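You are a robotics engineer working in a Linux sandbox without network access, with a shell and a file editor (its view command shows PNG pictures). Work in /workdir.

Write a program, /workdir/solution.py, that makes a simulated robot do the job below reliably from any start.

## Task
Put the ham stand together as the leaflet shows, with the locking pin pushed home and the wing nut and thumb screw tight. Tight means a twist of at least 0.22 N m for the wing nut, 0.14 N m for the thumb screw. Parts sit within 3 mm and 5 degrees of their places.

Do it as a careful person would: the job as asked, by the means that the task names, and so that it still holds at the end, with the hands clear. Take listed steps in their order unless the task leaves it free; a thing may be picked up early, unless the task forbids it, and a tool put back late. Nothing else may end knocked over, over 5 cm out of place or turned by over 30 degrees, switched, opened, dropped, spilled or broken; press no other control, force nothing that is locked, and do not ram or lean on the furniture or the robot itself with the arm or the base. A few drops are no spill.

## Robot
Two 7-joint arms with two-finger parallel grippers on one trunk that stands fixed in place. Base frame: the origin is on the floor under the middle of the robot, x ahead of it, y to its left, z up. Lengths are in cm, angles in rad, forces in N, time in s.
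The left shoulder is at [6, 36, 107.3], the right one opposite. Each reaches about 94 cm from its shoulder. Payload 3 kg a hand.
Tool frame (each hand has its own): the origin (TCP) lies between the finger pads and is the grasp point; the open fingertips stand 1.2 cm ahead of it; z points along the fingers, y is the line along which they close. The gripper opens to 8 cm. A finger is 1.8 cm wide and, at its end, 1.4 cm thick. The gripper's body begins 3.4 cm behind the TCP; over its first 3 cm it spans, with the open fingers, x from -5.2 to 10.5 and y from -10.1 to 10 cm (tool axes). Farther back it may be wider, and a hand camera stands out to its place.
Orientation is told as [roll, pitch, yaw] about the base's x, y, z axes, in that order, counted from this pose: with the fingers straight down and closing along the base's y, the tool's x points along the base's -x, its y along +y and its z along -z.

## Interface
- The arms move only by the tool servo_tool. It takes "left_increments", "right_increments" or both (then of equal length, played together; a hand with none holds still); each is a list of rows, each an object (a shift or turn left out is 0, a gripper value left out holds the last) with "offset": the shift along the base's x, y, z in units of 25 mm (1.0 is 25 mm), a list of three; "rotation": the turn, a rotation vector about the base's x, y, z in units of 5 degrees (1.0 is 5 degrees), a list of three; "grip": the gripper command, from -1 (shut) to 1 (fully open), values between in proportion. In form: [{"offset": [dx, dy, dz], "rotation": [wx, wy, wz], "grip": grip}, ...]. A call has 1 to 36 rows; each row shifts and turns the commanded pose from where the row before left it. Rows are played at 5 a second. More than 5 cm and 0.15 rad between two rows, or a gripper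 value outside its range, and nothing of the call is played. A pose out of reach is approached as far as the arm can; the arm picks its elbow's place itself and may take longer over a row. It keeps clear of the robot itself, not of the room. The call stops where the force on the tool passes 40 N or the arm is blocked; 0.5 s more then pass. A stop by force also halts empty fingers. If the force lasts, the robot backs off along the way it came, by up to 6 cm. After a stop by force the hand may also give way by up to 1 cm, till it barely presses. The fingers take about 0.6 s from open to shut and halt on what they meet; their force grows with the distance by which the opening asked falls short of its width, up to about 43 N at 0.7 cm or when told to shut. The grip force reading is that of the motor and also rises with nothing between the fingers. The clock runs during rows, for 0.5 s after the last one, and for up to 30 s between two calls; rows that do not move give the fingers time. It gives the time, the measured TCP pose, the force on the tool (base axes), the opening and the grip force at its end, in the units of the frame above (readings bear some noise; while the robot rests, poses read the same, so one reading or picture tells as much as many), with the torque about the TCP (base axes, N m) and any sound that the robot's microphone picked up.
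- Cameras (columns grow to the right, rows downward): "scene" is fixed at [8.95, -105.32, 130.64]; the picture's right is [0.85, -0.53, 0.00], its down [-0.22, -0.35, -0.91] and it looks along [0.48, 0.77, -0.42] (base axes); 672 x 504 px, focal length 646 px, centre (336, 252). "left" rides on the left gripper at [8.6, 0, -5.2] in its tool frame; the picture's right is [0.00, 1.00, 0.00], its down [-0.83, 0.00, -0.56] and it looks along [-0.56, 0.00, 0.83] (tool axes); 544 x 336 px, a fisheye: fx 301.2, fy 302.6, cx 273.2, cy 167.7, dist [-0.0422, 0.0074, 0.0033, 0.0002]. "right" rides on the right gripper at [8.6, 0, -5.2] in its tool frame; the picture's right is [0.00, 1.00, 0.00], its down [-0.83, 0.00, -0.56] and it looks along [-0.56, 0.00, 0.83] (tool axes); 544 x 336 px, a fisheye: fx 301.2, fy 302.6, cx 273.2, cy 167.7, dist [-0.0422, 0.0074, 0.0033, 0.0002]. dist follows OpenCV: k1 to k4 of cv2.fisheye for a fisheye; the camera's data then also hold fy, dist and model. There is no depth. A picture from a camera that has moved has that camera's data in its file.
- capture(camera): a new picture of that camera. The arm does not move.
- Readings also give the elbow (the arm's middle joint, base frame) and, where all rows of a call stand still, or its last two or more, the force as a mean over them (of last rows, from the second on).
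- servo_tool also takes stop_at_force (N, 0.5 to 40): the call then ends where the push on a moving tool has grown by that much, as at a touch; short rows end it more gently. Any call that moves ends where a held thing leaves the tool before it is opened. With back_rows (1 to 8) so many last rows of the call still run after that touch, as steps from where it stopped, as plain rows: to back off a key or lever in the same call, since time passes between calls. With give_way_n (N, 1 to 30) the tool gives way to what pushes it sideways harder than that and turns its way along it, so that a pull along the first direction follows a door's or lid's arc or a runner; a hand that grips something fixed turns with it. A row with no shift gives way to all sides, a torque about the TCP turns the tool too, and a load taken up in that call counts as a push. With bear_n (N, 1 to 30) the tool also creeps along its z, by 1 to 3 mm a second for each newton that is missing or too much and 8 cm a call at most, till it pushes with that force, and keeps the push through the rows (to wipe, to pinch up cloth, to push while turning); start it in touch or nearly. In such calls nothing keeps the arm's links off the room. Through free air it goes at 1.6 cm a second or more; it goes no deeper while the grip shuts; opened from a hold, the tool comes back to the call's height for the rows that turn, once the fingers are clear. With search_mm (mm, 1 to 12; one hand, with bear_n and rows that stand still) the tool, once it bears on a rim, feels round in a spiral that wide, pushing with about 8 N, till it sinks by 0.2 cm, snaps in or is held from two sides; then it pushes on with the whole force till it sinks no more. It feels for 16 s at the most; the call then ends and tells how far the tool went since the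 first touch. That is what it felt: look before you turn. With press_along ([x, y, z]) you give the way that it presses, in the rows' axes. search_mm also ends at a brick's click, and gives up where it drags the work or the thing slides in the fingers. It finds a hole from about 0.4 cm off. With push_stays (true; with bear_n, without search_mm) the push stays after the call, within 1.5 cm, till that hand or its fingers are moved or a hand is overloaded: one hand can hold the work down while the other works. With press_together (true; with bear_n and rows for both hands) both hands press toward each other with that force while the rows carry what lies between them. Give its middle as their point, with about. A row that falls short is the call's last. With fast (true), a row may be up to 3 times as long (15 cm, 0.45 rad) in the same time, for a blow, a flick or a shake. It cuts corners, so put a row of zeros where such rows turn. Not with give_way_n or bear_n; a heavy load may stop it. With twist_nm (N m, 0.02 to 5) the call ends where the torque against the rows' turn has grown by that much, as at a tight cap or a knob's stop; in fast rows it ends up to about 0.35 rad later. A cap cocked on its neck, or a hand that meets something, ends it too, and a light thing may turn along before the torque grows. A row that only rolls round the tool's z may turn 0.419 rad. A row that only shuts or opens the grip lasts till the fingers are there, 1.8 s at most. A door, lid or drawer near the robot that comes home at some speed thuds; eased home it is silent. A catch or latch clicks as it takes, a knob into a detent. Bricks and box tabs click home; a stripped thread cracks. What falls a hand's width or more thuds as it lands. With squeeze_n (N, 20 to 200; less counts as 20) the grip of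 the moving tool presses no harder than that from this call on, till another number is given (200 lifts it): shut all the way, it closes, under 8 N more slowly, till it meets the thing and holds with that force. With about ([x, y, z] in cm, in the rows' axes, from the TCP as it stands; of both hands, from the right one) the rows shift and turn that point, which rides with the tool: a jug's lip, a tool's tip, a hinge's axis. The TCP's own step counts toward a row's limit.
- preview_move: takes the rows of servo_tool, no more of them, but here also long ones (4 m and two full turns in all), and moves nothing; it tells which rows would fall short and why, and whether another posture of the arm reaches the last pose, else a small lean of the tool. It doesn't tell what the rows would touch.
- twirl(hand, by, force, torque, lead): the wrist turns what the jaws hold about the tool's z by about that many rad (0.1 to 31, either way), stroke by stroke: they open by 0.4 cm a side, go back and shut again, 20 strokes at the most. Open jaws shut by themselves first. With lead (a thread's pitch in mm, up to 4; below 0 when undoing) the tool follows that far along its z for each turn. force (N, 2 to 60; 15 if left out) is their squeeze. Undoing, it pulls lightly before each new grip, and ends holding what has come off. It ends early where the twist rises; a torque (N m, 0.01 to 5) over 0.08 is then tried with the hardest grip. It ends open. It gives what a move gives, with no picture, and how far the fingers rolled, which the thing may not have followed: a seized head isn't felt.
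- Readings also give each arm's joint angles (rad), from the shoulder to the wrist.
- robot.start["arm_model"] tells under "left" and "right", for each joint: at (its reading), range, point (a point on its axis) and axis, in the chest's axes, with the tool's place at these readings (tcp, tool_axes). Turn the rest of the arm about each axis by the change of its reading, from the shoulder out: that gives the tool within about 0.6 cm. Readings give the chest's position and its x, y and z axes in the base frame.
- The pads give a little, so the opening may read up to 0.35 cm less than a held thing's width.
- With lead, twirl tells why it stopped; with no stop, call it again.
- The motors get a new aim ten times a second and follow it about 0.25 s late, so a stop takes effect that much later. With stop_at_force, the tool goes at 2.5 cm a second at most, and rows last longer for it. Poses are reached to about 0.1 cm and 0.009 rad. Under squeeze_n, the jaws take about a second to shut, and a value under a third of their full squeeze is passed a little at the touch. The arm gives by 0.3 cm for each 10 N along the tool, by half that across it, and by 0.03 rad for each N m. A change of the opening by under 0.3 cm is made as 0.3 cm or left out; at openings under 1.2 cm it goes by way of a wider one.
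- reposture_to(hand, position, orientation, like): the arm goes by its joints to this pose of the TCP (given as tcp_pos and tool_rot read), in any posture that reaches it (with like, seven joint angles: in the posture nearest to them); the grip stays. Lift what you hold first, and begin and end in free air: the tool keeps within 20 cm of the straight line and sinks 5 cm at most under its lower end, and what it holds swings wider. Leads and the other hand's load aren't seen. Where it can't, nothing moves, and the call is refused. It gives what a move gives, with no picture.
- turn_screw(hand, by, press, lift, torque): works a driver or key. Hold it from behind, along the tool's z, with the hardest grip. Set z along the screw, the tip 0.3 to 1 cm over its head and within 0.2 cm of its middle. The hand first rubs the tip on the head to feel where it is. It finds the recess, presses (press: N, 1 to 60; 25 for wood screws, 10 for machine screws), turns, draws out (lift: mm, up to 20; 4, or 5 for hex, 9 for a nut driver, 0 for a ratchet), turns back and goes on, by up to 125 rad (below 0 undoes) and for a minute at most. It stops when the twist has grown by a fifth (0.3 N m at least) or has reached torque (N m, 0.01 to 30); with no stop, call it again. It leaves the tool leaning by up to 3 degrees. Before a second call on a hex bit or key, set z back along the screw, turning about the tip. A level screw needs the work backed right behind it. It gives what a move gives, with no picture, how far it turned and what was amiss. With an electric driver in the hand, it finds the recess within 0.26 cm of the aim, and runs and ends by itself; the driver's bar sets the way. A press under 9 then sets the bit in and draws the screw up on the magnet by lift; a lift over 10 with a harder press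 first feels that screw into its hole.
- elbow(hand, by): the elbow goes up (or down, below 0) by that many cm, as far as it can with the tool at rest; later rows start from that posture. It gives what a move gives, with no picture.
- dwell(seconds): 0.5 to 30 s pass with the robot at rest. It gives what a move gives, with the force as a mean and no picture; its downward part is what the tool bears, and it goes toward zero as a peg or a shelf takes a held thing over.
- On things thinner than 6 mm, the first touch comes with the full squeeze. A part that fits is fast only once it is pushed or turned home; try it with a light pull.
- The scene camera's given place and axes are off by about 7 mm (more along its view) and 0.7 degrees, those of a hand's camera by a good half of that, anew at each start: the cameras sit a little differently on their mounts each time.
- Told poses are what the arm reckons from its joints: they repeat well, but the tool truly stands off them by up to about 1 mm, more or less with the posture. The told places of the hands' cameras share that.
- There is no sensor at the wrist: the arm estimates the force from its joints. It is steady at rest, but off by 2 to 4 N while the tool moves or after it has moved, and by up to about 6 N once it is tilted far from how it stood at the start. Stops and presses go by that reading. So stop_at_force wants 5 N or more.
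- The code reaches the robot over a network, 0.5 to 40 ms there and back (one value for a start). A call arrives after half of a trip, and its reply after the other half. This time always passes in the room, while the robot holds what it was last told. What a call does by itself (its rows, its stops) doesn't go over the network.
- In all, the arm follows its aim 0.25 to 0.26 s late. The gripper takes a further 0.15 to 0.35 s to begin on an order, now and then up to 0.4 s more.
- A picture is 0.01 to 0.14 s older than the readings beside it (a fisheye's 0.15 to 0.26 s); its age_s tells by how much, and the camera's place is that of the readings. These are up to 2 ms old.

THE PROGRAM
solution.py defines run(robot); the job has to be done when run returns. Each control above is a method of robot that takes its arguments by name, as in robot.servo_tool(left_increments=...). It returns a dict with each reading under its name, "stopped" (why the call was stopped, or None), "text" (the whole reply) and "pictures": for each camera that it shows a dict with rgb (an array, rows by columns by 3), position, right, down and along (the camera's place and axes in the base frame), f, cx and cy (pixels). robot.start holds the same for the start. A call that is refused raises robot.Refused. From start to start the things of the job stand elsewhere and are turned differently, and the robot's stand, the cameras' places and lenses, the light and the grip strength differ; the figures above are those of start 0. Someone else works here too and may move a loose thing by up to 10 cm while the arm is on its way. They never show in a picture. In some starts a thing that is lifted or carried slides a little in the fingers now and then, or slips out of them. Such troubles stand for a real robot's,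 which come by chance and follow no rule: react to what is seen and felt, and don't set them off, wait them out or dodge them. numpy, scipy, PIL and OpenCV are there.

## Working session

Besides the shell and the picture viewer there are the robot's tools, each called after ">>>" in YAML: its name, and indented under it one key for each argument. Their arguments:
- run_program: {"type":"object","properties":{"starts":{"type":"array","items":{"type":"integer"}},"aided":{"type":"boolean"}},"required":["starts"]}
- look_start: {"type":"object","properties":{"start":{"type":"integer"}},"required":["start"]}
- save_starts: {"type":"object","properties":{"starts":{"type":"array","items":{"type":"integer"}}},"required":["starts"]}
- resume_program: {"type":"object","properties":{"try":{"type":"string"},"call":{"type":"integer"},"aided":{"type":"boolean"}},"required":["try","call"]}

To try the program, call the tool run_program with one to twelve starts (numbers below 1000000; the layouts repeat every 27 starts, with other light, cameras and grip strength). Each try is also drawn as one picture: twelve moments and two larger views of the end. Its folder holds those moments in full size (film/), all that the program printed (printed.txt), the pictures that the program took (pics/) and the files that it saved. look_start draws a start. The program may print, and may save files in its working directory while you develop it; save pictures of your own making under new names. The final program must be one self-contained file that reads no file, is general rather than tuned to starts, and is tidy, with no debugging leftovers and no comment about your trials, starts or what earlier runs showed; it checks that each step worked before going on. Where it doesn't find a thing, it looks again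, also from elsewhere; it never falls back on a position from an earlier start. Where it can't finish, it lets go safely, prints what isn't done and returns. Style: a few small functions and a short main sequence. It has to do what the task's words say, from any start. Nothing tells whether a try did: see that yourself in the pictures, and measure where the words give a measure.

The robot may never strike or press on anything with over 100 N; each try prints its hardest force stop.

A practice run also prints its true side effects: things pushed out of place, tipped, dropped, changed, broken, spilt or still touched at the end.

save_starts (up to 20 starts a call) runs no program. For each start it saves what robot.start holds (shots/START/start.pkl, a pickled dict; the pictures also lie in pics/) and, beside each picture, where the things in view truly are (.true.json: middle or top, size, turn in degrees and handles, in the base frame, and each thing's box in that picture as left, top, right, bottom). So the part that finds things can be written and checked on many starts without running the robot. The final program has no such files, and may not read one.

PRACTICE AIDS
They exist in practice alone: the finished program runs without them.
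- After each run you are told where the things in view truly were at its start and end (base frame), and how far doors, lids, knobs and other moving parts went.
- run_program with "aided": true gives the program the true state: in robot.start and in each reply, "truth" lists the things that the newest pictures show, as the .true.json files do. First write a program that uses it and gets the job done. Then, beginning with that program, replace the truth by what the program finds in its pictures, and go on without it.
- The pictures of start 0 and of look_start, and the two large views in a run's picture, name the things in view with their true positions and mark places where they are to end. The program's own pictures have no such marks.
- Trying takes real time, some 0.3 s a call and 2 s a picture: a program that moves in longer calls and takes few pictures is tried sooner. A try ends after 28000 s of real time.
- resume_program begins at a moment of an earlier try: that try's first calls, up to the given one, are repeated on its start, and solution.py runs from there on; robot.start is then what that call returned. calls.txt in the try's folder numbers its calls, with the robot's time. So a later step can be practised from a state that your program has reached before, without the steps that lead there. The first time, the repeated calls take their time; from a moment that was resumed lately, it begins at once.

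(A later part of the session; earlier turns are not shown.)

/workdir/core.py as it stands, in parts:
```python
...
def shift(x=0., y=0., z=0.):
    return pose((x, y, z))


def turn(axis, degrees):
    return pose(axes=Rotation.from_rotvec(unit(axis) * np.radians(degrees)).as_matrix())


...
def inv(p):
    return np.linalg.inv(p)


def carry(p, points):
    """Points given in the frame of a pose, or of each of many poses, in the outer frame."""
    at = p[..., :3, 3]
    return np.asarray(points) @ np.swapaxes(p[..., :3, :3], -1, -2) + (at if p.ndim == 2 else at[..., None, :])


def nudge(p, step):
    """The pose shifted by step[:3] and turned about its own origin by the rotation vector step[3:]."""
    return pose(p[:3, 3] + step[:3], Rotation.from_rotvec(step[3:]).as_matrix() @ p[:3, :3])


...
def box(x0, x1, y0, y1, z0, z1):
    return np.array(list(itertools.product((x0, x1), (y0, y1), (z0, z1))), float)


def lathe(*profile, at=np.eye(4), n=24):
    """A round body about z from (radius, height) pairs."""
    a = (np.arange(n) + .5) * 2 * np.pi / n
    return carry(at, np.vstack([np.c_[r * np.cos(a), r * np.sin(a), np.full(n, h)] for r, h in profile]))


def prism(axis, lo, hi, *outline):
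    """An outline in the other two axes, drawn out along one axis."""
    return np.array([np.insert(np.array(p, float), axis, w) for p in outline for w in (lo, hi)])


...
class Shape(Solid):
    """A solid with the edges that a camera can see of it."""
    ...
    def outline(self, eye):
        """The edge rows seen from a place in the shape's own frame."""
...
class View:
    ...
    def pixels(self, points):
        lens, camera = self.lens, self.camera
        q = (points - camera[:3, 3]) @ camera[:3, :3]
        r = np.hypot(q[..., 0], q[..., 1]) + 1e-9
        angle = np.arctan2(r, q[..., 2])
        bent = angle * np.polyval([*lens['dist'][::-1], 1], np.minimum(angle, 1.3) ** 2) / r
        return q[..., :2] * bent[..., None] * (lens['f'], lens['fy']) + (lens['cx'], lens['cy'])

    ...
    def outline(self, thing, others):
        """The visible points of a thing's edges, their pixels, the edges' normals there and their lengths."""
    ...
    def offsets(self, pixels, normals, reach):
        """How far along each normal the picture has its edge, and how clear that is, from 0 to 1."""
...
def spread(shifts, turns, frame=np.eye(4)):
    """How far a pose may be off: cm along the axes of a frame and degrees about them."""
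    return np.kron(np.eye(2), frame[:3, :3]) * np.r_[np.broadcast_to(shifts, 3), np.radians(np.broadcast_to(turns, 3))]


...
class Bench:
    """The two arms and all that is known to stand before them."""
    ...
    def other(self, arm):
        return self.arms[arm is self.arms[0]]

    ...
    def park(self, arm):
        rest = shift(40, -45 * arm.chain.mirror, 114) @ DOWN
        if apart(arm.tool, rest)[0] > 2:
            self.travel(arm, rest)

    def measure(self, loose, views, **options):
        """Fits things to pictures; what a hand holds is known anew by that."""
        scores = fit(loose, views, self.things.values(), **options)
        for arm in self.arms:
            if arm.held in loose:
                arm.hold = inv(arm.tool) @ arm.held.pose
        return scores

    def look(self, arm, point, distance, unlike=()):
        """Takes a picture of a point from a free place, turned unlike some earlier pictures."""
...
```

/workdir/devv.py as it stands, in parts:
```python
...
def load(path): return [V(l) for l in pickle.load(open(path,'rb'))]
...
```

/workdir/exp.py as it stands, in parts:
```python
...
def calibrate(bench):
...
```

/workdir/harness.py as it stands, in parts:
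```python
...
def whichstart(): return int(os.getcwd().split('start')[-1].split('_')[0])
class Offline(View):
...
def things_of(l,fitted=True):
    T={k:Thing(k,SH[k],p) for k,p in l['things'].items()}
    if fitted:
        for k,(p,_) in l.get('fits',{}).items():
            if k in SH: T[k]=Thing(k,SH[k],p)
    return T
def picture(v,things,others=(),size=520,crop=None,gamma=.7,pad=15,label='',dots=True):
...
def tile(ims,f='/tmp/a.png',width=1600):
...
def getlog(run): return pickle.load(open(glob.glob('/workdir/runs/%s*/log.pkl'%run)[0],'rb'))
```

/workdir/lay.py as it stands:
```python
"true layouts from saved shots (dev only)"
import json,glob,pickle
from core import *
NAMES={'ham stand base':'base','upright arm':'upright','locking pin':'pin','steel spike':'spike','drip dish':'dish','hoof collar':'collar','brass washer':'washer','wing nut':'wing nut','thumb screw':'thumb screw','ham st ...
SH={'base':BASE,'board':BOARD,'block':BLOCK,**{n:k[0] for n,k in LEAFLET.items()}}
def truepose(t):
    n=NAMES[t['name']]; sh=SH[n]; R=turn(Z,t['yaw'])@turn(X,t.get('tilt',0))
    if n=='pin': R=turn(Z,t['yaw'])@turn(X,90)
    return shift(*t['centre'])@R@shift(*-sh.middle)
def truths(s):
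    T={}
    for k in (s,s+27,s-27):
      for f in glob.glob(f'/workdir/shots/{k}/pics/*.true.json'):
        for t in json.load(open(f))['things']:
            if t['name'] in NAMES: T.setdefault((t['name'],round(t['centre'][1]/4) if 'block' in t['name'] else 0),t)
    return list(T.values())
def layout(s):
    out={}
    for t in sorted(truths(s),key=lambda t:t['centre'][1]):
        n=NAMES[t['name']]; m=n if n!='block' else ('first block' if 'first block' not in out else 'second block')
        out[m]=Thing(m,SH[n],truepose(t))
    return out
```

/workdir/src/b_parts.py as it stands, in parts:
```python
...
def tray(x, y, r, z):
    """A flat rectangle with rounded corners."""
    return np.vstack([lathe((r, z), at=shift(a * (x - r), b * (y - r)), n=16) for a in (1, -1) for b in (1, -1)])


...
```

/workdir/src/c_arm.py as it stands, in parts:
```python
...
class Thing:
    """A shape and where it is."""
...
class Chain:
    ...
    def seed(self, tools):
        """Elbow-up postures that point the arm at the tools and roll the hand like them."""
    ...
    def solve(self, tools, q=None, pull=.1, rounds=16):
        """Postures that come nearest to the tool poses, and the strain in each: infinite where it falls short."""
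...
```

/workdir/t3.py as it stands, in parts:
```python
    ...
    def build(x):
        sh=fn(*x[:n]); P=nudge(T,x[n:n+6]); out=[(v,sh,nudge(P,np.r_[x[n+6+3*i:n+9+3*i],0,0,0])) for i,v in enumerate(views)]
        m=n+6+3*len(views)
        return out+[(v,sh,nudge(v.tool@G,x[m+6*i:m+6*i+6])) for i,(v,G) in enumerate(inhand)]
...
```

```bash
cd /workdir
python - <<'E'
from lay import *
for t in truths(10): print({k:v for k,v in t.items() if k not in('box',)})
E
python - <<'E'
from harness import *
for r in ('008','013'):
  L=getlog(r); print(r,len(L),[ (l['side'][0],l['tag'] and l['tag'][:4]) for l in L][:20])
E
for r in 004 005 006 007; do python -c "
import pickle,glob
L=pickle.load(open(glob.glob('runs/$r*/log.pkl')[0],'rb')); print('$r',len(L),type(L),list(L[0].keys()) if isinstance(L,list) else list(L)[:5])"; done; cat devv.py | head -60
```

```text
{'name': 'ham stand base', 'centre': [72.8, -15.0, 83.5], 'size': [40.0, 15.0, 7.0], 'yaw': -91.0, 'tilt': 0, 'foot_top_z': [80.0, 87.0]}
{'name': 'upright arm', 'centre': [80.0, 37.1, 92.4], 'size': [9.7, 3.0, 22.1], 'yaw': -90.0, 'tilt': 0, 'foot_top_z': [81.4, 103.5]}
{'name': 'locking pin', 'centre': [65.7, 22.0, 83.2], 'size': [2.0, 9.7, 2.0], 'yaw': -90.0, 'tilt': 0, 'foot_top_z': [82.2, 84.2]}
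{'name': 'cradle block', 'centre': [81.4, 22.5, 83.6], 'size': [6.0, 2.6, 6.2], 'yaw': -90.0, 'tilt': 0, 'foot_top_z': [80.5, 86.7]}
{'name': 'cradle block', 'centre': [81.4, 14.5, 83.6], 'size': [6.0, 2.6, 6.2], 'yaw': -90.0, 'tilt': 0, 'foot_top_z': [80.5, 86.7]}
{'name': 'steel spike', 'centre': [74.5, 12.5, 82.9], 'size': [2.4, 2.4, 4.6], 'yaw': -90.0, 'tilt': 0, 'foot_top_z': [80.6, 85.2]}
{'name': 'drip dish', 'centre': [63.7, 37.5, 82.4], 'size': [11.0, 7.0, 2.0], 'yaw': -90.0, 'tilt': 0, 'foot_top_z': [81.4, 83.4]}
{'name': 'hoof collar', 'centre': [72.0, 31.5, 85.3], 'size': [9.5, 6.7, 7.9], 'yaw': -90.0, 'tilt': 0, 'foot_top_z': [81.4, 89.3]}
{'name': 'brass washer', 'centre': [63.5, 16.2, 82.4], 'size': [2.5, 2.5, 0.4], 'yaw': -90.0, 'tilt': 0, 'foot_top_z': [82.2, 82.6]}
{'name': 'wing nut', 'centre': [63.0, 27.5, 82.5], 'size': [4.0, 1.9, 2.3], 'yaw': 0.0, 'tilt': 0, 'foot_top_z': [81.4, 83.7]}
{'name': 'thumb screw', 'centre': [58.0, 7.9, 81.5], 'size': [3.0, 3.0, 4.2], 'yaw': -147.0, 'tilt': 94, 'foot_top_z': [79.4, 83.7]}
{'name': 'ham stand parts board', 'centre': [71.5, 27.0, 81.7], 'size': [35.0, 25.0, 3.4], 'yaw': -90.0, 'tilt': 0, 'foot_top_z': [80.0, 83.4]}
008 17 [('l', None), ('l', None), ('l', None), ('l', None), ('r', None), ('r', None), ('r', None), ('r', None), ('l', 'firs'), ('l', 'firs'), ('l', 'firs'), ('r', 'firs'), ('r', 'firs'), ('r', 'firs'), ('r', 'firs'), ('r', 'firs'), ('r', 'firs')]
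013 31 [('l', 'seco'), ('l', 'seco'), ('l', 'seco'), ('r', 'seco'), ('r', 'seco'), ('r', 'seco'), ('r', 'seco'), ('r', 'seco'), ('r', 'seco'), ('r', 'spik'), ('r', 'spik'), ('r', 'spik'), ('r', 'spik'), ('r', 'spik'), ('r', 'spik'), ('l', 'dish'), ('l', 'dish'), ('l', 'dish'), ('l', 'dish'), ('l', 'dish')]
005 28 <class 'list'> ['hand', 'tag', 'pic', 'state']
006 38 <class 'list'> ['hand', 'tag', 'pic', 'state']
007 28 <class 'list'> ['hand', 'tag', 'pic', 'state']
import sys,pickle,numpy as np,cv2
from PIL import Image,ImageDraw
from scipy.optimize import least_squares
exec(open('/workdir/src/a_geo.py').read())
DOWN=turn(Y,180)
MOUNT=pose((8.63,0,-5.18),np.array([[0,1,0],[-.8268,0,-.5625],[-.5625,0,.8268]]).T)
MOUNT[:3,:3]=Rotation.from_matrix(MOUNT[:3,:3]).as_matrix()
def toolpose(d,h): return pose(d[h+'_tcp_pos'],Rotation.from_euler('xyz',d[h+'_tool_rot']).as_matrix()@DOWN[:3,:3])
class V:
    G=1; lens={'left':np.zeros(3),'right':np.zeros(3)}
    off={'left':np.zeros(6),'right':np.zeros(6)}
    def __init__(s,l):
        s.h=l['hand']; s.pic=l['pic']; s.tool=toolpose(l['state'],s.h); s.state=l['state']; s.rgb=s.pic['rgb']; s.tag=l.get('tag')
        s.img=cv2.GaussianBlur((s.rgb.astype(np.float32)/255+1e-3)**V.G*255,(0,0),.7)
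    @property
    def cam(s): return s.tool@nudge(MOUNT,V.off[s.h])
    def proj(s,P):
        q=carry(inv(s.cam),P); r=np.hypot(q[...,0],q[...,1])+1e-12; t=np.arctan2(r,q[...,2]); k=s.pic['dist']; pic=s.pic
        d=t*(1+k[0]*t**2+k[1]*t**4+k[2]*t**6+k[3]*t**8)/r
        L=V.lens[s.h]; d=d*(1+L[0]); return np.stack([pic['f']*d*q[...,0]+pic['cx']+L[1],pic['fy']*d*q[...,1]+pic['cy']+L[2]],-1)
    def ray(s,uv):
        pic=s.pic; uv=np.asarray(uv,float); x=(uv[...,0]-pic['cx'])/pic['f']; y=(uv[...,1]-pic['cy'])/pic['fy']; d=np.hypot(x,y)+1e-12; t=d.copy(); k=pic['dist']
        for _ in range(8): t=d/(1+k[0]*t**2+k[1]*t**4+k[2]*t**6+k[3]*t**8)
        return s.cam[:3,3],np.stack([np.sin(t)*x/d,np.sin(t)*y/d,np.cos(t)],-1)@s.cam[:3,:3].T
    def ortho(s,T,ra,rb,res=.02,gamma=1,grid=1):
        "picture of plane z=0 of frame T with grid"
        A,Bv=np.meshgrid(np.arange(*ra,res),np.arange(rb[1],rb[0],-res)); uv=s.proj(carry(T,np.stack([A,Bv,0*A],-1))).astype(np.float32)
        a=cv2.remap(s.rgb,uv[...,0],uv[...,1],cv2.INTER_CUBIC); im=Image.fromarray((255*(a/255.)**gamma).astype(np.uint8)); d=ImageDraw.Draw(im)
        for x in np.arange(np.ceil(ra[0]/grid)*grid,ra[1],grid):
            d.text(((x-ra[0])/res+2,0),'%g'%x,fill=(255,0,255))
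            for y in np.arange(np.ceil(rb[0]/grid)*grid,rb[1],grid):
                u,v=(x-ra[0])/res,(rb[1]-y)/res; d.line([u-3,v,u+3,v],fill=(0,255,0)); d.line([u,v-3,u,v+3],fill=(0,255,0)); d.text((0,v),'%g'%y,fill=(255,0,255))
        return im
    def overlay(s,items,k=4,pad=12,size=None,gamma=.7,dots=True):
        uv=[s.proj(carry(T,sh.outline(carry(inv(T),s.cam[:3,3]))[:,:3])) for sh,T in items]; uv=np.vstack(uv)
        ok=(uv>=0).all(1)&(uv<(544,336)).all(1); uv=uv[ok]
        if not len(uv): return Image.new('RGB',(10,10))
        lo=np.maximum(uv.min(0)-pad,0).astype(int); hi=np.minimum(uv.max(0)+pad,(544,336)).astype(int)
        if size: k=size/max(hi-lo)
        a=(255*(s.rgb[lo[1]:hi[1],lo[0]:hi[0]]/255.)**gamma).astype(np.uint8)
        im=Image.fromarray(a).resize((int((hi[0]-lo[0])*k),int((hi[1]-lo[1])*k)),Image.BICUBIC); d=ImageDraw.Draw(im)
        if dots:
            for u,v in (uv-lo+.5)*k: d.ellipse([u-1,v-1,u+1,v+1],fill=(0,255,0))
        return im
    def match(s,sh,T,reach):
        rows=sh.outline(carry(inv(T),s.cam[:3,3])); P=carry(T,rows[:,:3]); uv=s.proj(P); t=unit(s.proj(P+.01*rows[:,3:6]@T[:3,:3].T)-uv); n=t[:,::-1]*(1,-1)
        ok=(uv>4).all(1)&(uv<(540,332)).all(1); rows,uv,n,t=rows[ok],uv[ok],n[ok],t[ok]
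        if not len(uv): return rows,uv,n,np.zeros(0)
        o=np.arange(-reach-1,reach+1.01,.5); prof=0
        for a in (-1,0,1):
            q=(uv[:,None]+o[None,:,None]*n[:,None]+a*t[:,None]).astype(np.float32); prof=prof+cv2.remap(s.img,q[...,0],q[...,1],cv2.INTER_CUBIC)/3
        g=np.linalg.norm(prof[:,2:]-prof[:,:-2],axis=2)/(2*np.sqrt(prof.mean((1,2))+8))[:,None]; c=g[:,1:-1]; oo=o[2:-2]
        sc=np.where((c>=g[:,:-2])&(c>g[:,2:]),np.sqrt(c)*np.exp(-(oo/reach)**2),0); j=sc.argmax(1); i=np.arange(len(j))
        a,b,cc=g[i,j],g[i,j+1],g[i,j+2]; d=oo[j]+.25*(a-cc)/np.minimum(a-2*b+cc,-1e-6); w=np.where(sc[i,j]>0,b/(b+.4),0)*(b>.12)
        return rows,uv+d[:,None].clip(-reach-1,reach+1)*n,n,w
def load(path): return [V(l) for l in pickle.load(open(path,'rb'))]
def tile(ims,f='/tmp/a.png',width=1600):
    x=y=h=0; pos=[]
    for im in ims:
        if x+im.width>width: x=0;y+=h+2;h=0Traceback (most recent call last):
  File "<string>", line 3, in <module>
    L=pickle.load(open(glob.glob('runs/004*/log.pkl')[0],'rb')); print('004',len(L),type(L),list(L[0].keys()) if isinstance(L,list) else list(L)[:5])
                                                                                                 ^^^^^^^^^
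AttributeError: 'tuple' object has no attribute 'keys'
```

```bash
cd /workdir; cat > solution.py <<'E'
import sys; sys.path.insert(0,'/workdir')
from exp import *
@main
def run(robot):
    bench=Bench(robot); seed(bench,whichstart()); CUR['bench']=bench; T=bench.things
    calibrate(bench)
    L,R=bench.arms
    jobs=[(R,'base',(12.5,0,2.8),16),(R,'base',(0,0,2.8),17),(R,'base',(-13.5,0,6),17),(R,'thumb screw',None,14),(R,'washer',None,14),(R,'spike',None,14),
      (L,'pin',None,15),(L,'wing nut',None,14),(L,'dish',None,17),(L,'collar',None,17),(L,'second block',None,15),(L,'upright',(1,0,20),15),(L,'upright',(0,0,5),20)]
    for arm,n,p,d in jobs:
        CUR['tag']=n; mine=[]
        try:
            bench.park(bench.other(arm))
            for k in range(5):
                mine.append(bench.look(arm,T[n].middle if p is None else carry(T[n].pose,p),d,mine))
            print(n,bench.measure({T[n]:spread(.2,1)},mine,reaches=(8,5,3,2,1.5)))
        except Trouble as e: print(n,e)
E
```

```text
(no output)
```

>>> run_program:
  starts: [37]
  aided: true

```text
start 37: the program ran to its end; ended at 433 s after 232 calls; force stops 0; side effects: none; picture: runs/015_start37/film.png
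truly, at the start (base frame, cm): ham stand base middle [72.8, -15.0, 83.5], turned -91.0 degrees; upright arm middle [80.0, 37.1, 92.4], turned -90.0 degrees; locking pin middle [65.7, 22.0, 83.2], turned -90.0 degrees; cradle block middle [81.4, 22.5, 83.6], turned -90.0 degrees; cradle block middle [81.4, 14.5, 83.6], turned -90.0 degrees; steel spike middle [74.5, 12.5, 82.9], turned -90.0 degrees; drip dish middle [63.7, 37.5, 82.4], turned -90.0 degrees; hoof collar middle [72.0, 31.5, 85.3], turned -90.0 degrees; brass washer middle [63.5, 16.2, 82.4], turned -90.0 degrees; wing nut middle [63.0, 27.5, 82.5], turned 0.0 degrees; thumb screw middle [58.0, 7.9, 81.5], turned -147.0 degrees; ham stand parts board middle [71.5, 27.0, 81.7], turned -90.0 degrees; coffee pot middle [69.0, 58.0, 90.0], turned -40.0 degrees; ball of churro dough middle [90.8, -24.7, 82.2], turned 180.0 degrees
truly, at the end (base frame, cm): ham stand base middle [72.8, -15.0, 83.5], turned -91.0 degrees; upright arm middle [80.0, 37.1, 92.4], turned -90.0 degrees; locking pin middle [65.7, 22.0, 83.2], turned -90.0 degrees; cradle block middle [81.4, 22.5, 83.6], turned -90.0 degrees; cradle block middle [81.4, 14.5, 83.6], turned -90.0 degrees; steel spike middle [74.5, 12.5, 82.9], turned -90.0 degrees; drip dish middle [63.7, 37.5, 82.4], turned -90.0 degrees; hoof collar middle [72.0, 31.5, 85.3], turned -90.0 degrees; brass washer middle [63.5, 16.2, 82.4], turned -90.0 degrees; wing nut middle [63.0, 27.5, 82.5], turned 0.0 degrees; thumb screw middle [58.0, 7.9, 81.5], turned -147.0 degrees; ham stand parts board middle [71.5, 27.0, 81.7], turned -90.0 degrees; coffee pot middle [69.0, 58.0, 90.0], turned -40.0 degrees; clay dish on the table middle [95.0, 36.0, 81.8], turned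 180.0 degrees; ripe tomato middle [95.1, 25.2, 82.5], turned -120.0 degrees; ripe tomato middle [89.7, 18.0, 82.4], turned -150.0 degrees
cal [0.542 0.616] [array([ 0.136, -0.189, -0.663, -0.006, -0.002,  0.002]), array([ 0.258, -0.281, -0.219, -0.001,  0.   ,  0.001])] [-0.032 -0.021  0.002 -0.    -0.     0.008]
base [0.49]
base [0.501]
base [0.523]
thumb screw [0.262]
washer [0.562]
spike [0.546]
pin [0.482]
wing nut [0.411]
dish [0.412]
collar [0.599]
second block [0.53]
upright [0.551]
upright [0.635]
real 386s
```

```bash
cd /workdir; cat > v2.py <<'E'
from harness import *
L=getlog(sys.argv[1]); ims=[]; size=int(sys.argv[3]); dots=len(sys.argv)<6
for i in eval(sys.argv[2]):
    l=L[i]; v=Offline(l); T=things_of(l); f=[T[k] for k in l.get('fits',{}) if k in T]
    ims.append(picture(v,f,T.values(),size,f,pad=int(sys.argv[4]),label='%d %s'%(i%len(L),l['tag']),dots=dots))
tile(ims); print(len(L))
E
python v2.py 015 "list(range(23,48))" 316 12
```

```text
73
```

View /tmp/a.png

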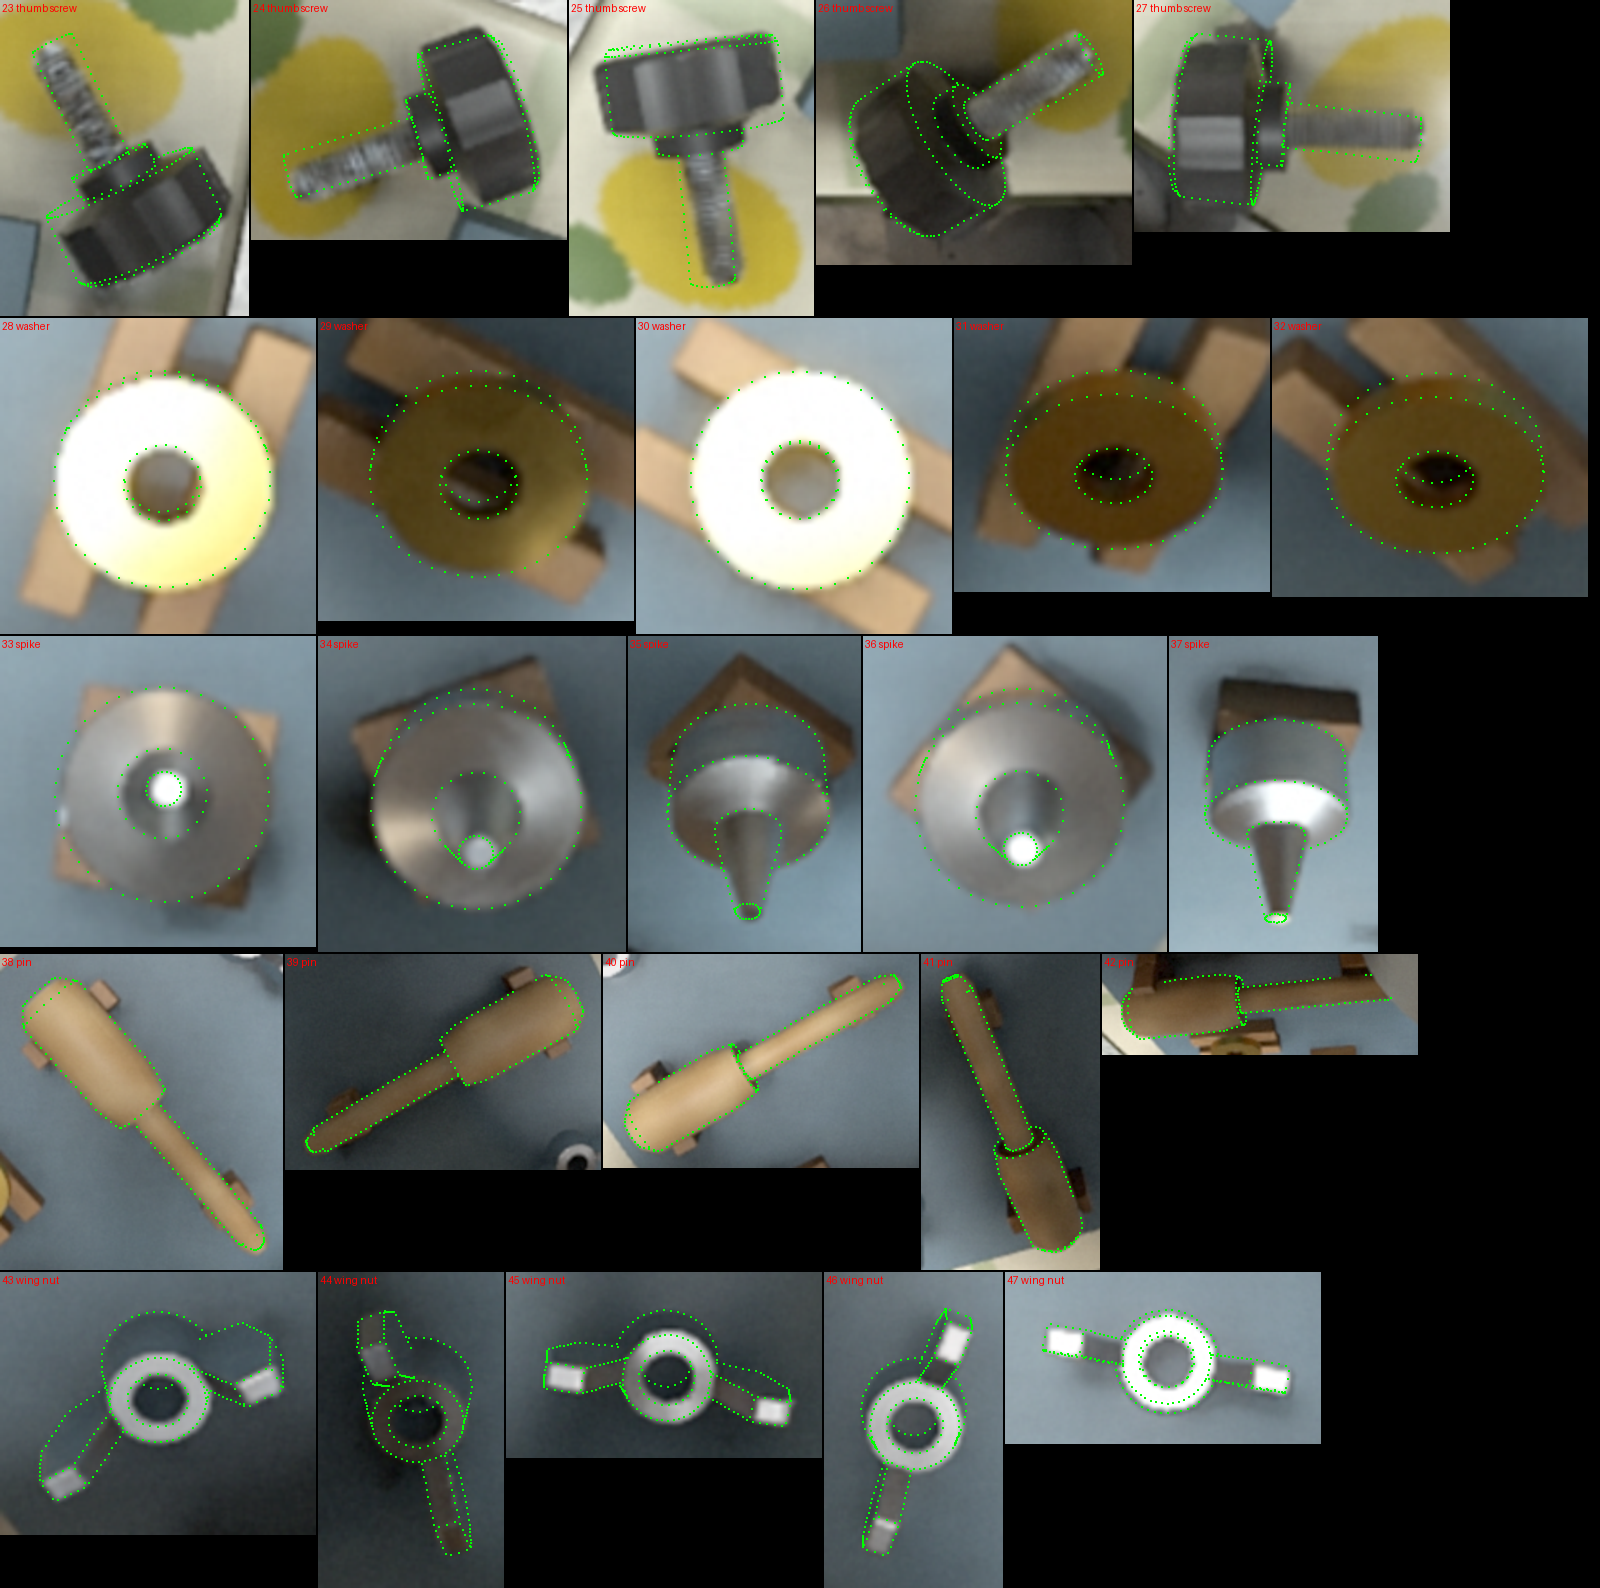

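```bash
cd /workdir; cat > mfit.py <<'E'
"dev only: fits model dimensions to logged views"
from harness import *
from scipy.spatial import cKDTree
def gather(names,runs,tags=None):
    out=[]
    for r in runs:
        for i,l in enumerate(getlog(r)):
            for n in names:
                if n in l.get('fits',{}) and l['fits'][n][1]>.2:
                    T=things_of(l); out.append([Offline(l),T[n].pose,[t for k,t in T.items() if k!=n],(r,i)])
    return out
def mfit(build,P,data,fixed=(),reaches=(4,3,2,2,1.5,1.5),step=.15,sp=.08,sr=1):
    P=dict(P); keys=[k for k in P if k not in fixed]; P0=dict(P); xs=[np.zeros(6) for d in data]
    for reach in reaches:
        sh=Shape(*build(**P),step=step); D=[]
        for k in keys:
            s2=Shape(*build(**{**P,k:P[k]+.02}),step=step)
            f=lambda r:np.c_[r[:,:3],(r[:,3:6,None]*r[:,None,3:6]).reshape(-1,9)*.5]
            j=cKDTree(f(s2.rows)).query(f(sh.rows))[1]; d=s2.rows[j,:3]-sh.rows[:,:3]; t=s2.rows[j,3:6]; d-=t*(d*t).sum(1,keepdims=True); d[np.linalg.norm(d,axis=1)>.06]=0; D.append(d/.02)
        tree=cKDTree(sh.rows[:,:3]); A=[];O=[];W=[];n=len(keys)
        for k,(v,T,others,_) in enumerate(data):
            th=Thing('x',sh,T); pts,pix,nor,ln=v.outline(th,others)
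            if not len(pts): continue
            pull=np.stack([((v.pixels(pts+.01*e)-pix)*nor).sum(1)*100 for e in np.eye(3)],1); j=tree.query(carry(inv(T),pts))[1]
            a=np.zeros((len(pts),n+6*len(data))); a[:,:n]=np.stack([((d[j]@T[:3,:3].T)*pull).sum(1) for d in D],1)*.3
            a[:,n+6*k:n+6*k+6]=np.c_[pull,np.cross(pts-th.middle,pull)]@spread(sp,sr); o,c=v.offsets(pix,nor,reach); A.append(a);O.append(o);W.append(c*np.minimum(ln/4,1))
        A,O,W=map(np.concatenate,(A,O,W)); x=np.r_[[(P[k]-P0[k])/.3 for k in keys],np.concatenate(xs)]; s=np.zeros(len(x))
        for _ in range(6):
            w=W/(1+((O-A@s)/(reach/3))**2)**2; H=A.T@(A*w[:,None])+np.eye(len(x)); s=np.linalg.solve(H,A.T@(w*O)-x)
        for i,k in enumerate(keys): P[k]+=s[i]*.3
        for k,d in enumerate(data):
            xs[k]=xs[k]+s[n+6*k:n+6*k+6]; d[1]=nudge(d[1]@shift(*sh.middle),spread(sp,sr)@s[n+6*k:n+6*k+6])@shift(*-sh.middle)
    sd=np.sqrt(np.diag(np.linalg.inv(H)))[:n]*.3
    print(' '.join('%s=%.3f(%.0f)'%(k,P[k],sd[i]*1000) for i,k in enumerate(keys)),'| hit %.2f'%((W*np.exp(-(O-A@s)**2)).sum()/W.sum()),len(data))
    return Shape(*build(**P),step=step*1.5)
def show(sh,data,size=316,pad=12): return [picture(v,[Thing('x',sh,T)],o,size,[Thing('x',sh,T)],pad=pad,label=str(i)) for v,T,o,i in data]
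E
cat > t12.py <<'E'
from mfit import *
ims=[]
d=gather(['first block','second block'],['008','012','013','015'])
sh=mfit(lambda a,b,c,e,f,t0,t1,tx,tz:([prism(0,-a,a,(-1.3,0),(b,0),(b,c),(e,f),(-1.3,f)),box(-tx,tx,t0,t1,tz,0)],[]),dict(a=3,b=1.3,c=1.06,e=-.53,f=4.5,t0=-.8,t1=.55,tx=2.4,tz=-1.7),d,fixed='a',reaches=(6,5,4,3,2,2,1.5,1.5)); ims+=show(sh,d[::3])
d=gather(['spike'],['013','015'])
sh=mfit(lambda r0,z1,r1,z2,r2,z3,r3,z4:([lathe((r0,0),(r0,z1)),lathe((r1,z1),(r1,z2),(r2,z3)),lathe((r2,z3),(r3,z4))],[]),dict(r0=.53,z1=1.62,r1=1.2,z2=2.8,r2=.49,z3=3.13,r3=.17,z4=4.6),d,fixed=['z4'])
d=gather(['washer'],['015'])
sh=mfit(lambda r,h,q,z:([lathe((r,z),(r,h))],[lathe((q,z),(q,h))]),dict(r=1.23,h=.4,q=.44,z=0),d,fixed=['h'])
d=gather(['pin'],['013','015'])
sh=mfit(lambda r0,z1,r1,z2,r2,z3,r3,z4,r4,r5,z5:([lathe((r0,0),(r1,z1),(r1,z2)),lathe((r2,z2),(r3,z3),(r4,z4),(r5,z5))],[]),dict(r0=.23,z1=.47,r1=.44,z2=5.44,r2=.83,z3=6.15,r3=.98,z4=9.25,r4=.98,r5=.62,z5=9.7),d); ims+=show(sh,d[:4])
d=gather(['dish'],['013','015'])
sh=mfit(lambda x,y,r,x1,y1,r1,x2,y2,r2,h:([np.vstack([tray(x,y,r,h),tray(x2+.3,y2+.3,r2+.2,0)])],[np.vstack([tray(x1,y1,r1,h),tray(x2,y2,r2,.12)])]),dict(x=5.5,y=3.5,r=.8,x1=5.35,y1=3.35,r1=.7,x2=4.9,y2=2.95,r2=.5,h=2),d,fixed='h',reaches=(8,6,5,4,3,2,2,1.5),step=.25); ims+=show(sh,d)
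tile(ims)
E
time python t12.py
```

```text
b=1.282(9) c=1.205(22) e=-0.501(5) f=4.518(12) t0=-0.810(9) t1=0.559(12) tx=2.497(10) tz=-1.466(13) | hit 0.88 23
r0=0.529(28) z1=1.559(33) r1=1.186(5) z2=2.798(22) r2=0.502(5) z3=3.109(23) r3=0.149(7) | hit 0.86 10
r=1.220(6) q=0.447(7) z=0.010(27) | hit 0.89 5
r0=0.300(43) z1=0.422(147) r1=0.434(6) z2=5.460(27) r2=0.802(20) z3=6.295(117) r3=0.986(12) z4=9.274(41) r4=0.998(12) r5=0.642(23) z5=9.682(34) | hit 0.80 6
x=5.422(15) y=3.412(5) r=0.711(43) x1=5.421(12) y1=3.407(10) r1=0.756(31) x2=5.077(11) y2=3.051(7) r2=0.456(42) | hit 0.76 10
real	0m26.965s
user	0m26.010s
sys	0m0.520s
```

View /tmp/a.png

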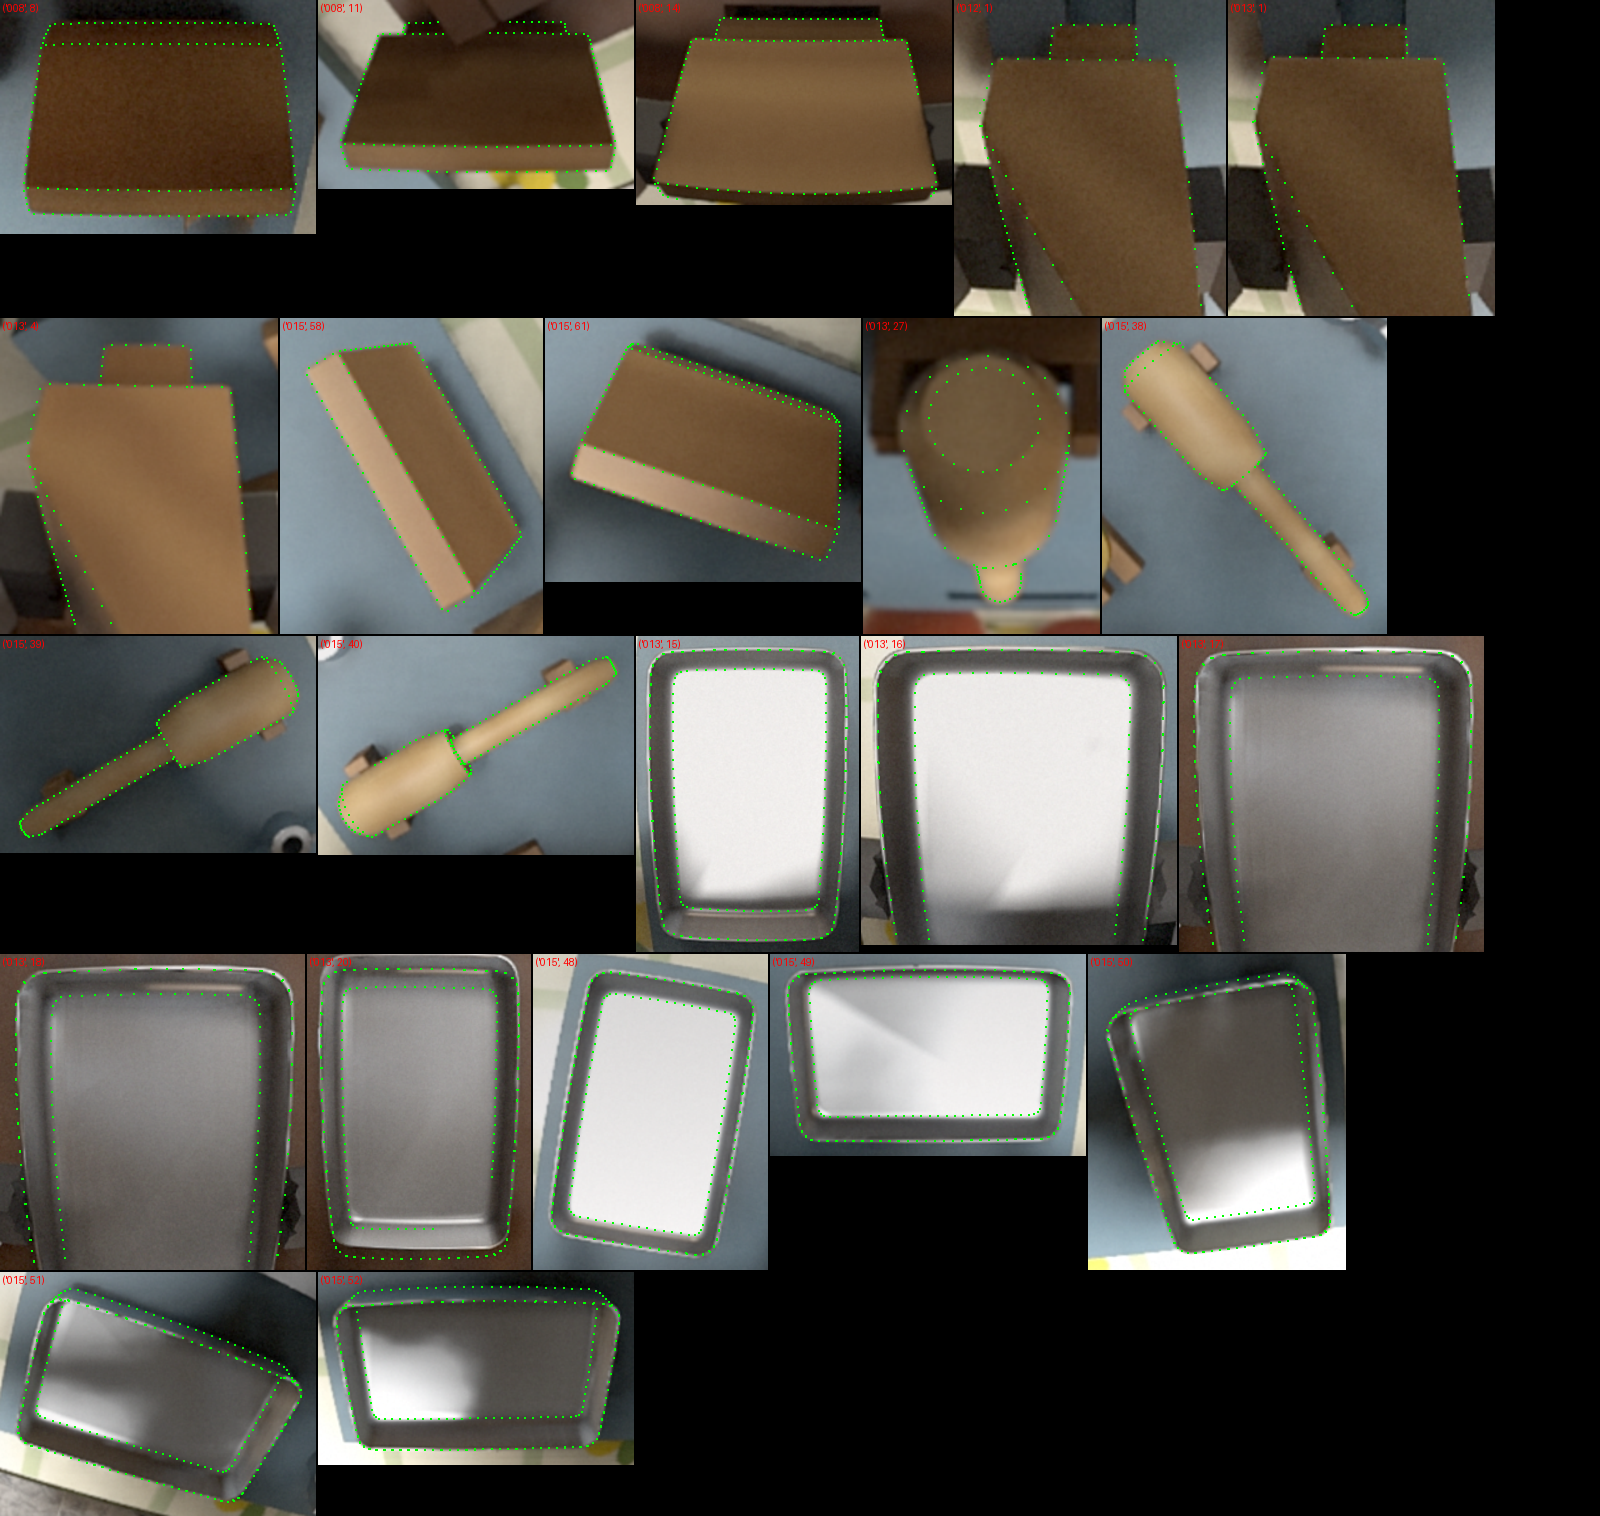

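```bash
cd /workdir; cat > t12.py <<'E'
from mfit import *
ims=[]
d=gather(['collar'],['015'])
def col(x0,x1,w,t,rx,rz,ro,ri,rw,br,bz,h1,q1,h2,q2,q3):
    RING=shift(rx,0,rz)@turn(Y,90)
    return [box(x0,x1,-w,w,0,t),lathe((ro,-rw),(ro,rw),at=RING,n=48),lathe((br,rz+ro-.2),(br,bz),at=shift(rx))],[lathe((q1,0),(q1,t),at=shift(h1)),lathe((q2,0),(q2,t),at=shift(h2)),lathe((ri,-rw),(ri,rw),at=RING,n=48),lathe((q3,6.3),(q3,bz),at=shift(rx))]
sh=mfit(col,dict(x0=-4.75,x1=4.75,w=1.5,t=.46,rx=3.03,rz=3.75,ro=3.32,ri=3,rw=1.1,br=.96,bz=7.9,h1=-2.95,q1=.45,h2=-.35,q2=.35,q3=.42),d,fixed=['x0']); ims+=show(sh,d)
d=gather(['upright'],['013','015'])
sh=mfit(lambda a,w,z1,hx,z2,top,sx,sr,sz,dx,dr,dz,hz,hr:([box(-2.5,a,-w,w,0,top),prism(1,-w,w,(a,z1),(hx,z2),(hx,top),(a,top)),lathe((sr,top),(sr,sz),at=shift(sx)),lathe((dr,top),(dr,dz),at=shift(dx))],[lathe((hr,-w),(hr,w),at=shift(z=hz)@turn(X,90))]),dict(a=2.5,w=1.5,z1=14.1,hx=7.2,z2=18.7,top=20,sx=-.6,sr=.39,sz=22.1,dx=2,dr=.22,dz=21,hz=4.15,hr=.5),d,step=.25)
ims+=[picture(v,[Thing('x',sh,T)],o,316,[carry(T,box(-2.5,7.2,-1.5,1.5,20,22))],pad=12,label=str(i)) for v,T,o,i in d[5:10]]
d=gather(['wing nut'],['015'])
sh=mfit(lambda r0,r1,h,q,t,x1,z1,x2,z2,x3,z3,x4,z0,z5:([lathe((r0,0),(r1,h))]+[prism(1,-t,t,*np.array([(.7,z0),(x1,z1),(x2,z2),(x3,z3),(x4,z3),(.7,z5)])*(s,1)) for s in(1,-1)],[lathe((q,0),(q,h))]),dict(r0=.92,r1=.72,h=1.23,q=.46,t=.2,x1=1.58,z1=.51,x2=1.97,z2=1.41,x3=1.87,z3=2.26,x4=1.3,z0=.3,z5=1.17),d,step=.1)
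d=gather(['thumb screw'],['015'])
sh=mfit(lambda r0,z1,r1,z2,r2,z3,r3,z4:([lathe((r0,0),(r0,z1)),lathe((r1,z1),(r1,z2)),lathe((r2,z2),(r2,z3),(r3,z4))],[]),dict(r0=.37,z1=2.37,r1=.74,z2=2.8,r2=1.47,z3=4.1,r3=1.39,z4=4.2),d,reaches=(8,6,5,4,3,2,2,1.5),sp=.2,sr=4); ims+=show(sh,d)
d=gather(['base'],['008','013','015'])
def base(a,w,t,s0,s1,sw,st,h0,h1,hw,dx,dy,dc,dz,pr,px,pz,kx,kr,l0,l1,ly,lw):
    return [box(-a,a,-w,w,0,t),box(s0,s1,-sw,sw,t,st)],[box(h0,h1,-hw,hw,1,st),box(dc-dx,dc+dx,-dy,dy,dz,t),lathe((pr,-sw),(pr,sw),at=shift(px,0,pz)@turn(X,90)),lathe((kr,.8),(kr,t),at=shift(kx))]+[box(l0,l1,y-lw,y+lw,1.2,t) for y in(-ly,ly)]
sh=mfit(base,dict(a=20,w=7.5,t=2.78,s0=-17.2,s1=-9.8,sw=3.13,st=7,h0=-16.1,h1=-10.9,hw=1.55,dx=5.65,dy=3.7,dc=0,dz=2.48,pr=.5,px=-13.5,pz=5.15,kx=12.5,kr=.6,l0=9.97,l1=15.03,ly=4.7,lw=.75),d,step=.4,fixed=['a'],sr=.3,reaches=(4,3,2,1.5,1.5)); ims+=[picture(v,[Thing('x',sh,T)],o,528,label=str(i),gamma=.5) for v,T,o,i in d[-15::3]]
tile(ims)
E
time python t12.py
```

```text
x1=4.751(42) w=1.499(8) t=0.375(73) rx=3.054(29) rz=3.701(62) ro=3.309(14) ri=2.992(17) rw=1.108(6) br=0.960(7) bz=7.871(54) h1=-2.970(20) q1=0.457(11) h2=-0.346(25) q2=0.350(12) q3=0.429(8) | hit 0.85 5
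a=2.500(12) w=1.497(5) z1=14.074(36) hx=7.186(28) z2=18.668(46) top=20.017(32) sx=-0.595(17) sr=0.306(7) sz=22.148(34) dx=2.001(23) dr=0.192(11) dz=20.959(49) hz=4.211(47) hr=0.524(13) | hit 0.88 15
r0=0.895(17) r1=0.756(7) h=1.218(53) q=0.427(7) t=0.168(6) x1=1.600(117) z1=0.446(167) x2=1.944(32) z2=1.361(131) x3=1.825(16) z3=2.290(61) x4=1.336(16) z0=0.233(225) z5=1.275(73) | hit 0.82 5
r0=0.361(7) z1=2.402(29) r1=0.793(13) z2=2.820(30) r2=1.544(13) z3=4.088(36) r3=1.356(51) z4=4.224(36) | hit 0.78 5
w=7.488(3) t=2.781(10) s0=-17.214(11) s1=-9.813(10) sw=3.125(5) st=7.011(13) h0=-16.182(14) h1=-10.837(13) hw=1.555(5) dx=5.623(5) dy=3.633(4) dc=0.000(8) dz=2.767(18) pr=0.541(68) px=-13.530(88) pz=5.194(89) kx=12.519(9) kr=0.656(5) l0=9.958(11) l1=15.085(12) ly=4.702(4) lw=0.757(3) | hit 0.90 43
real	1m5.584s
user	0m58.823s
sys	0m0.894s
```

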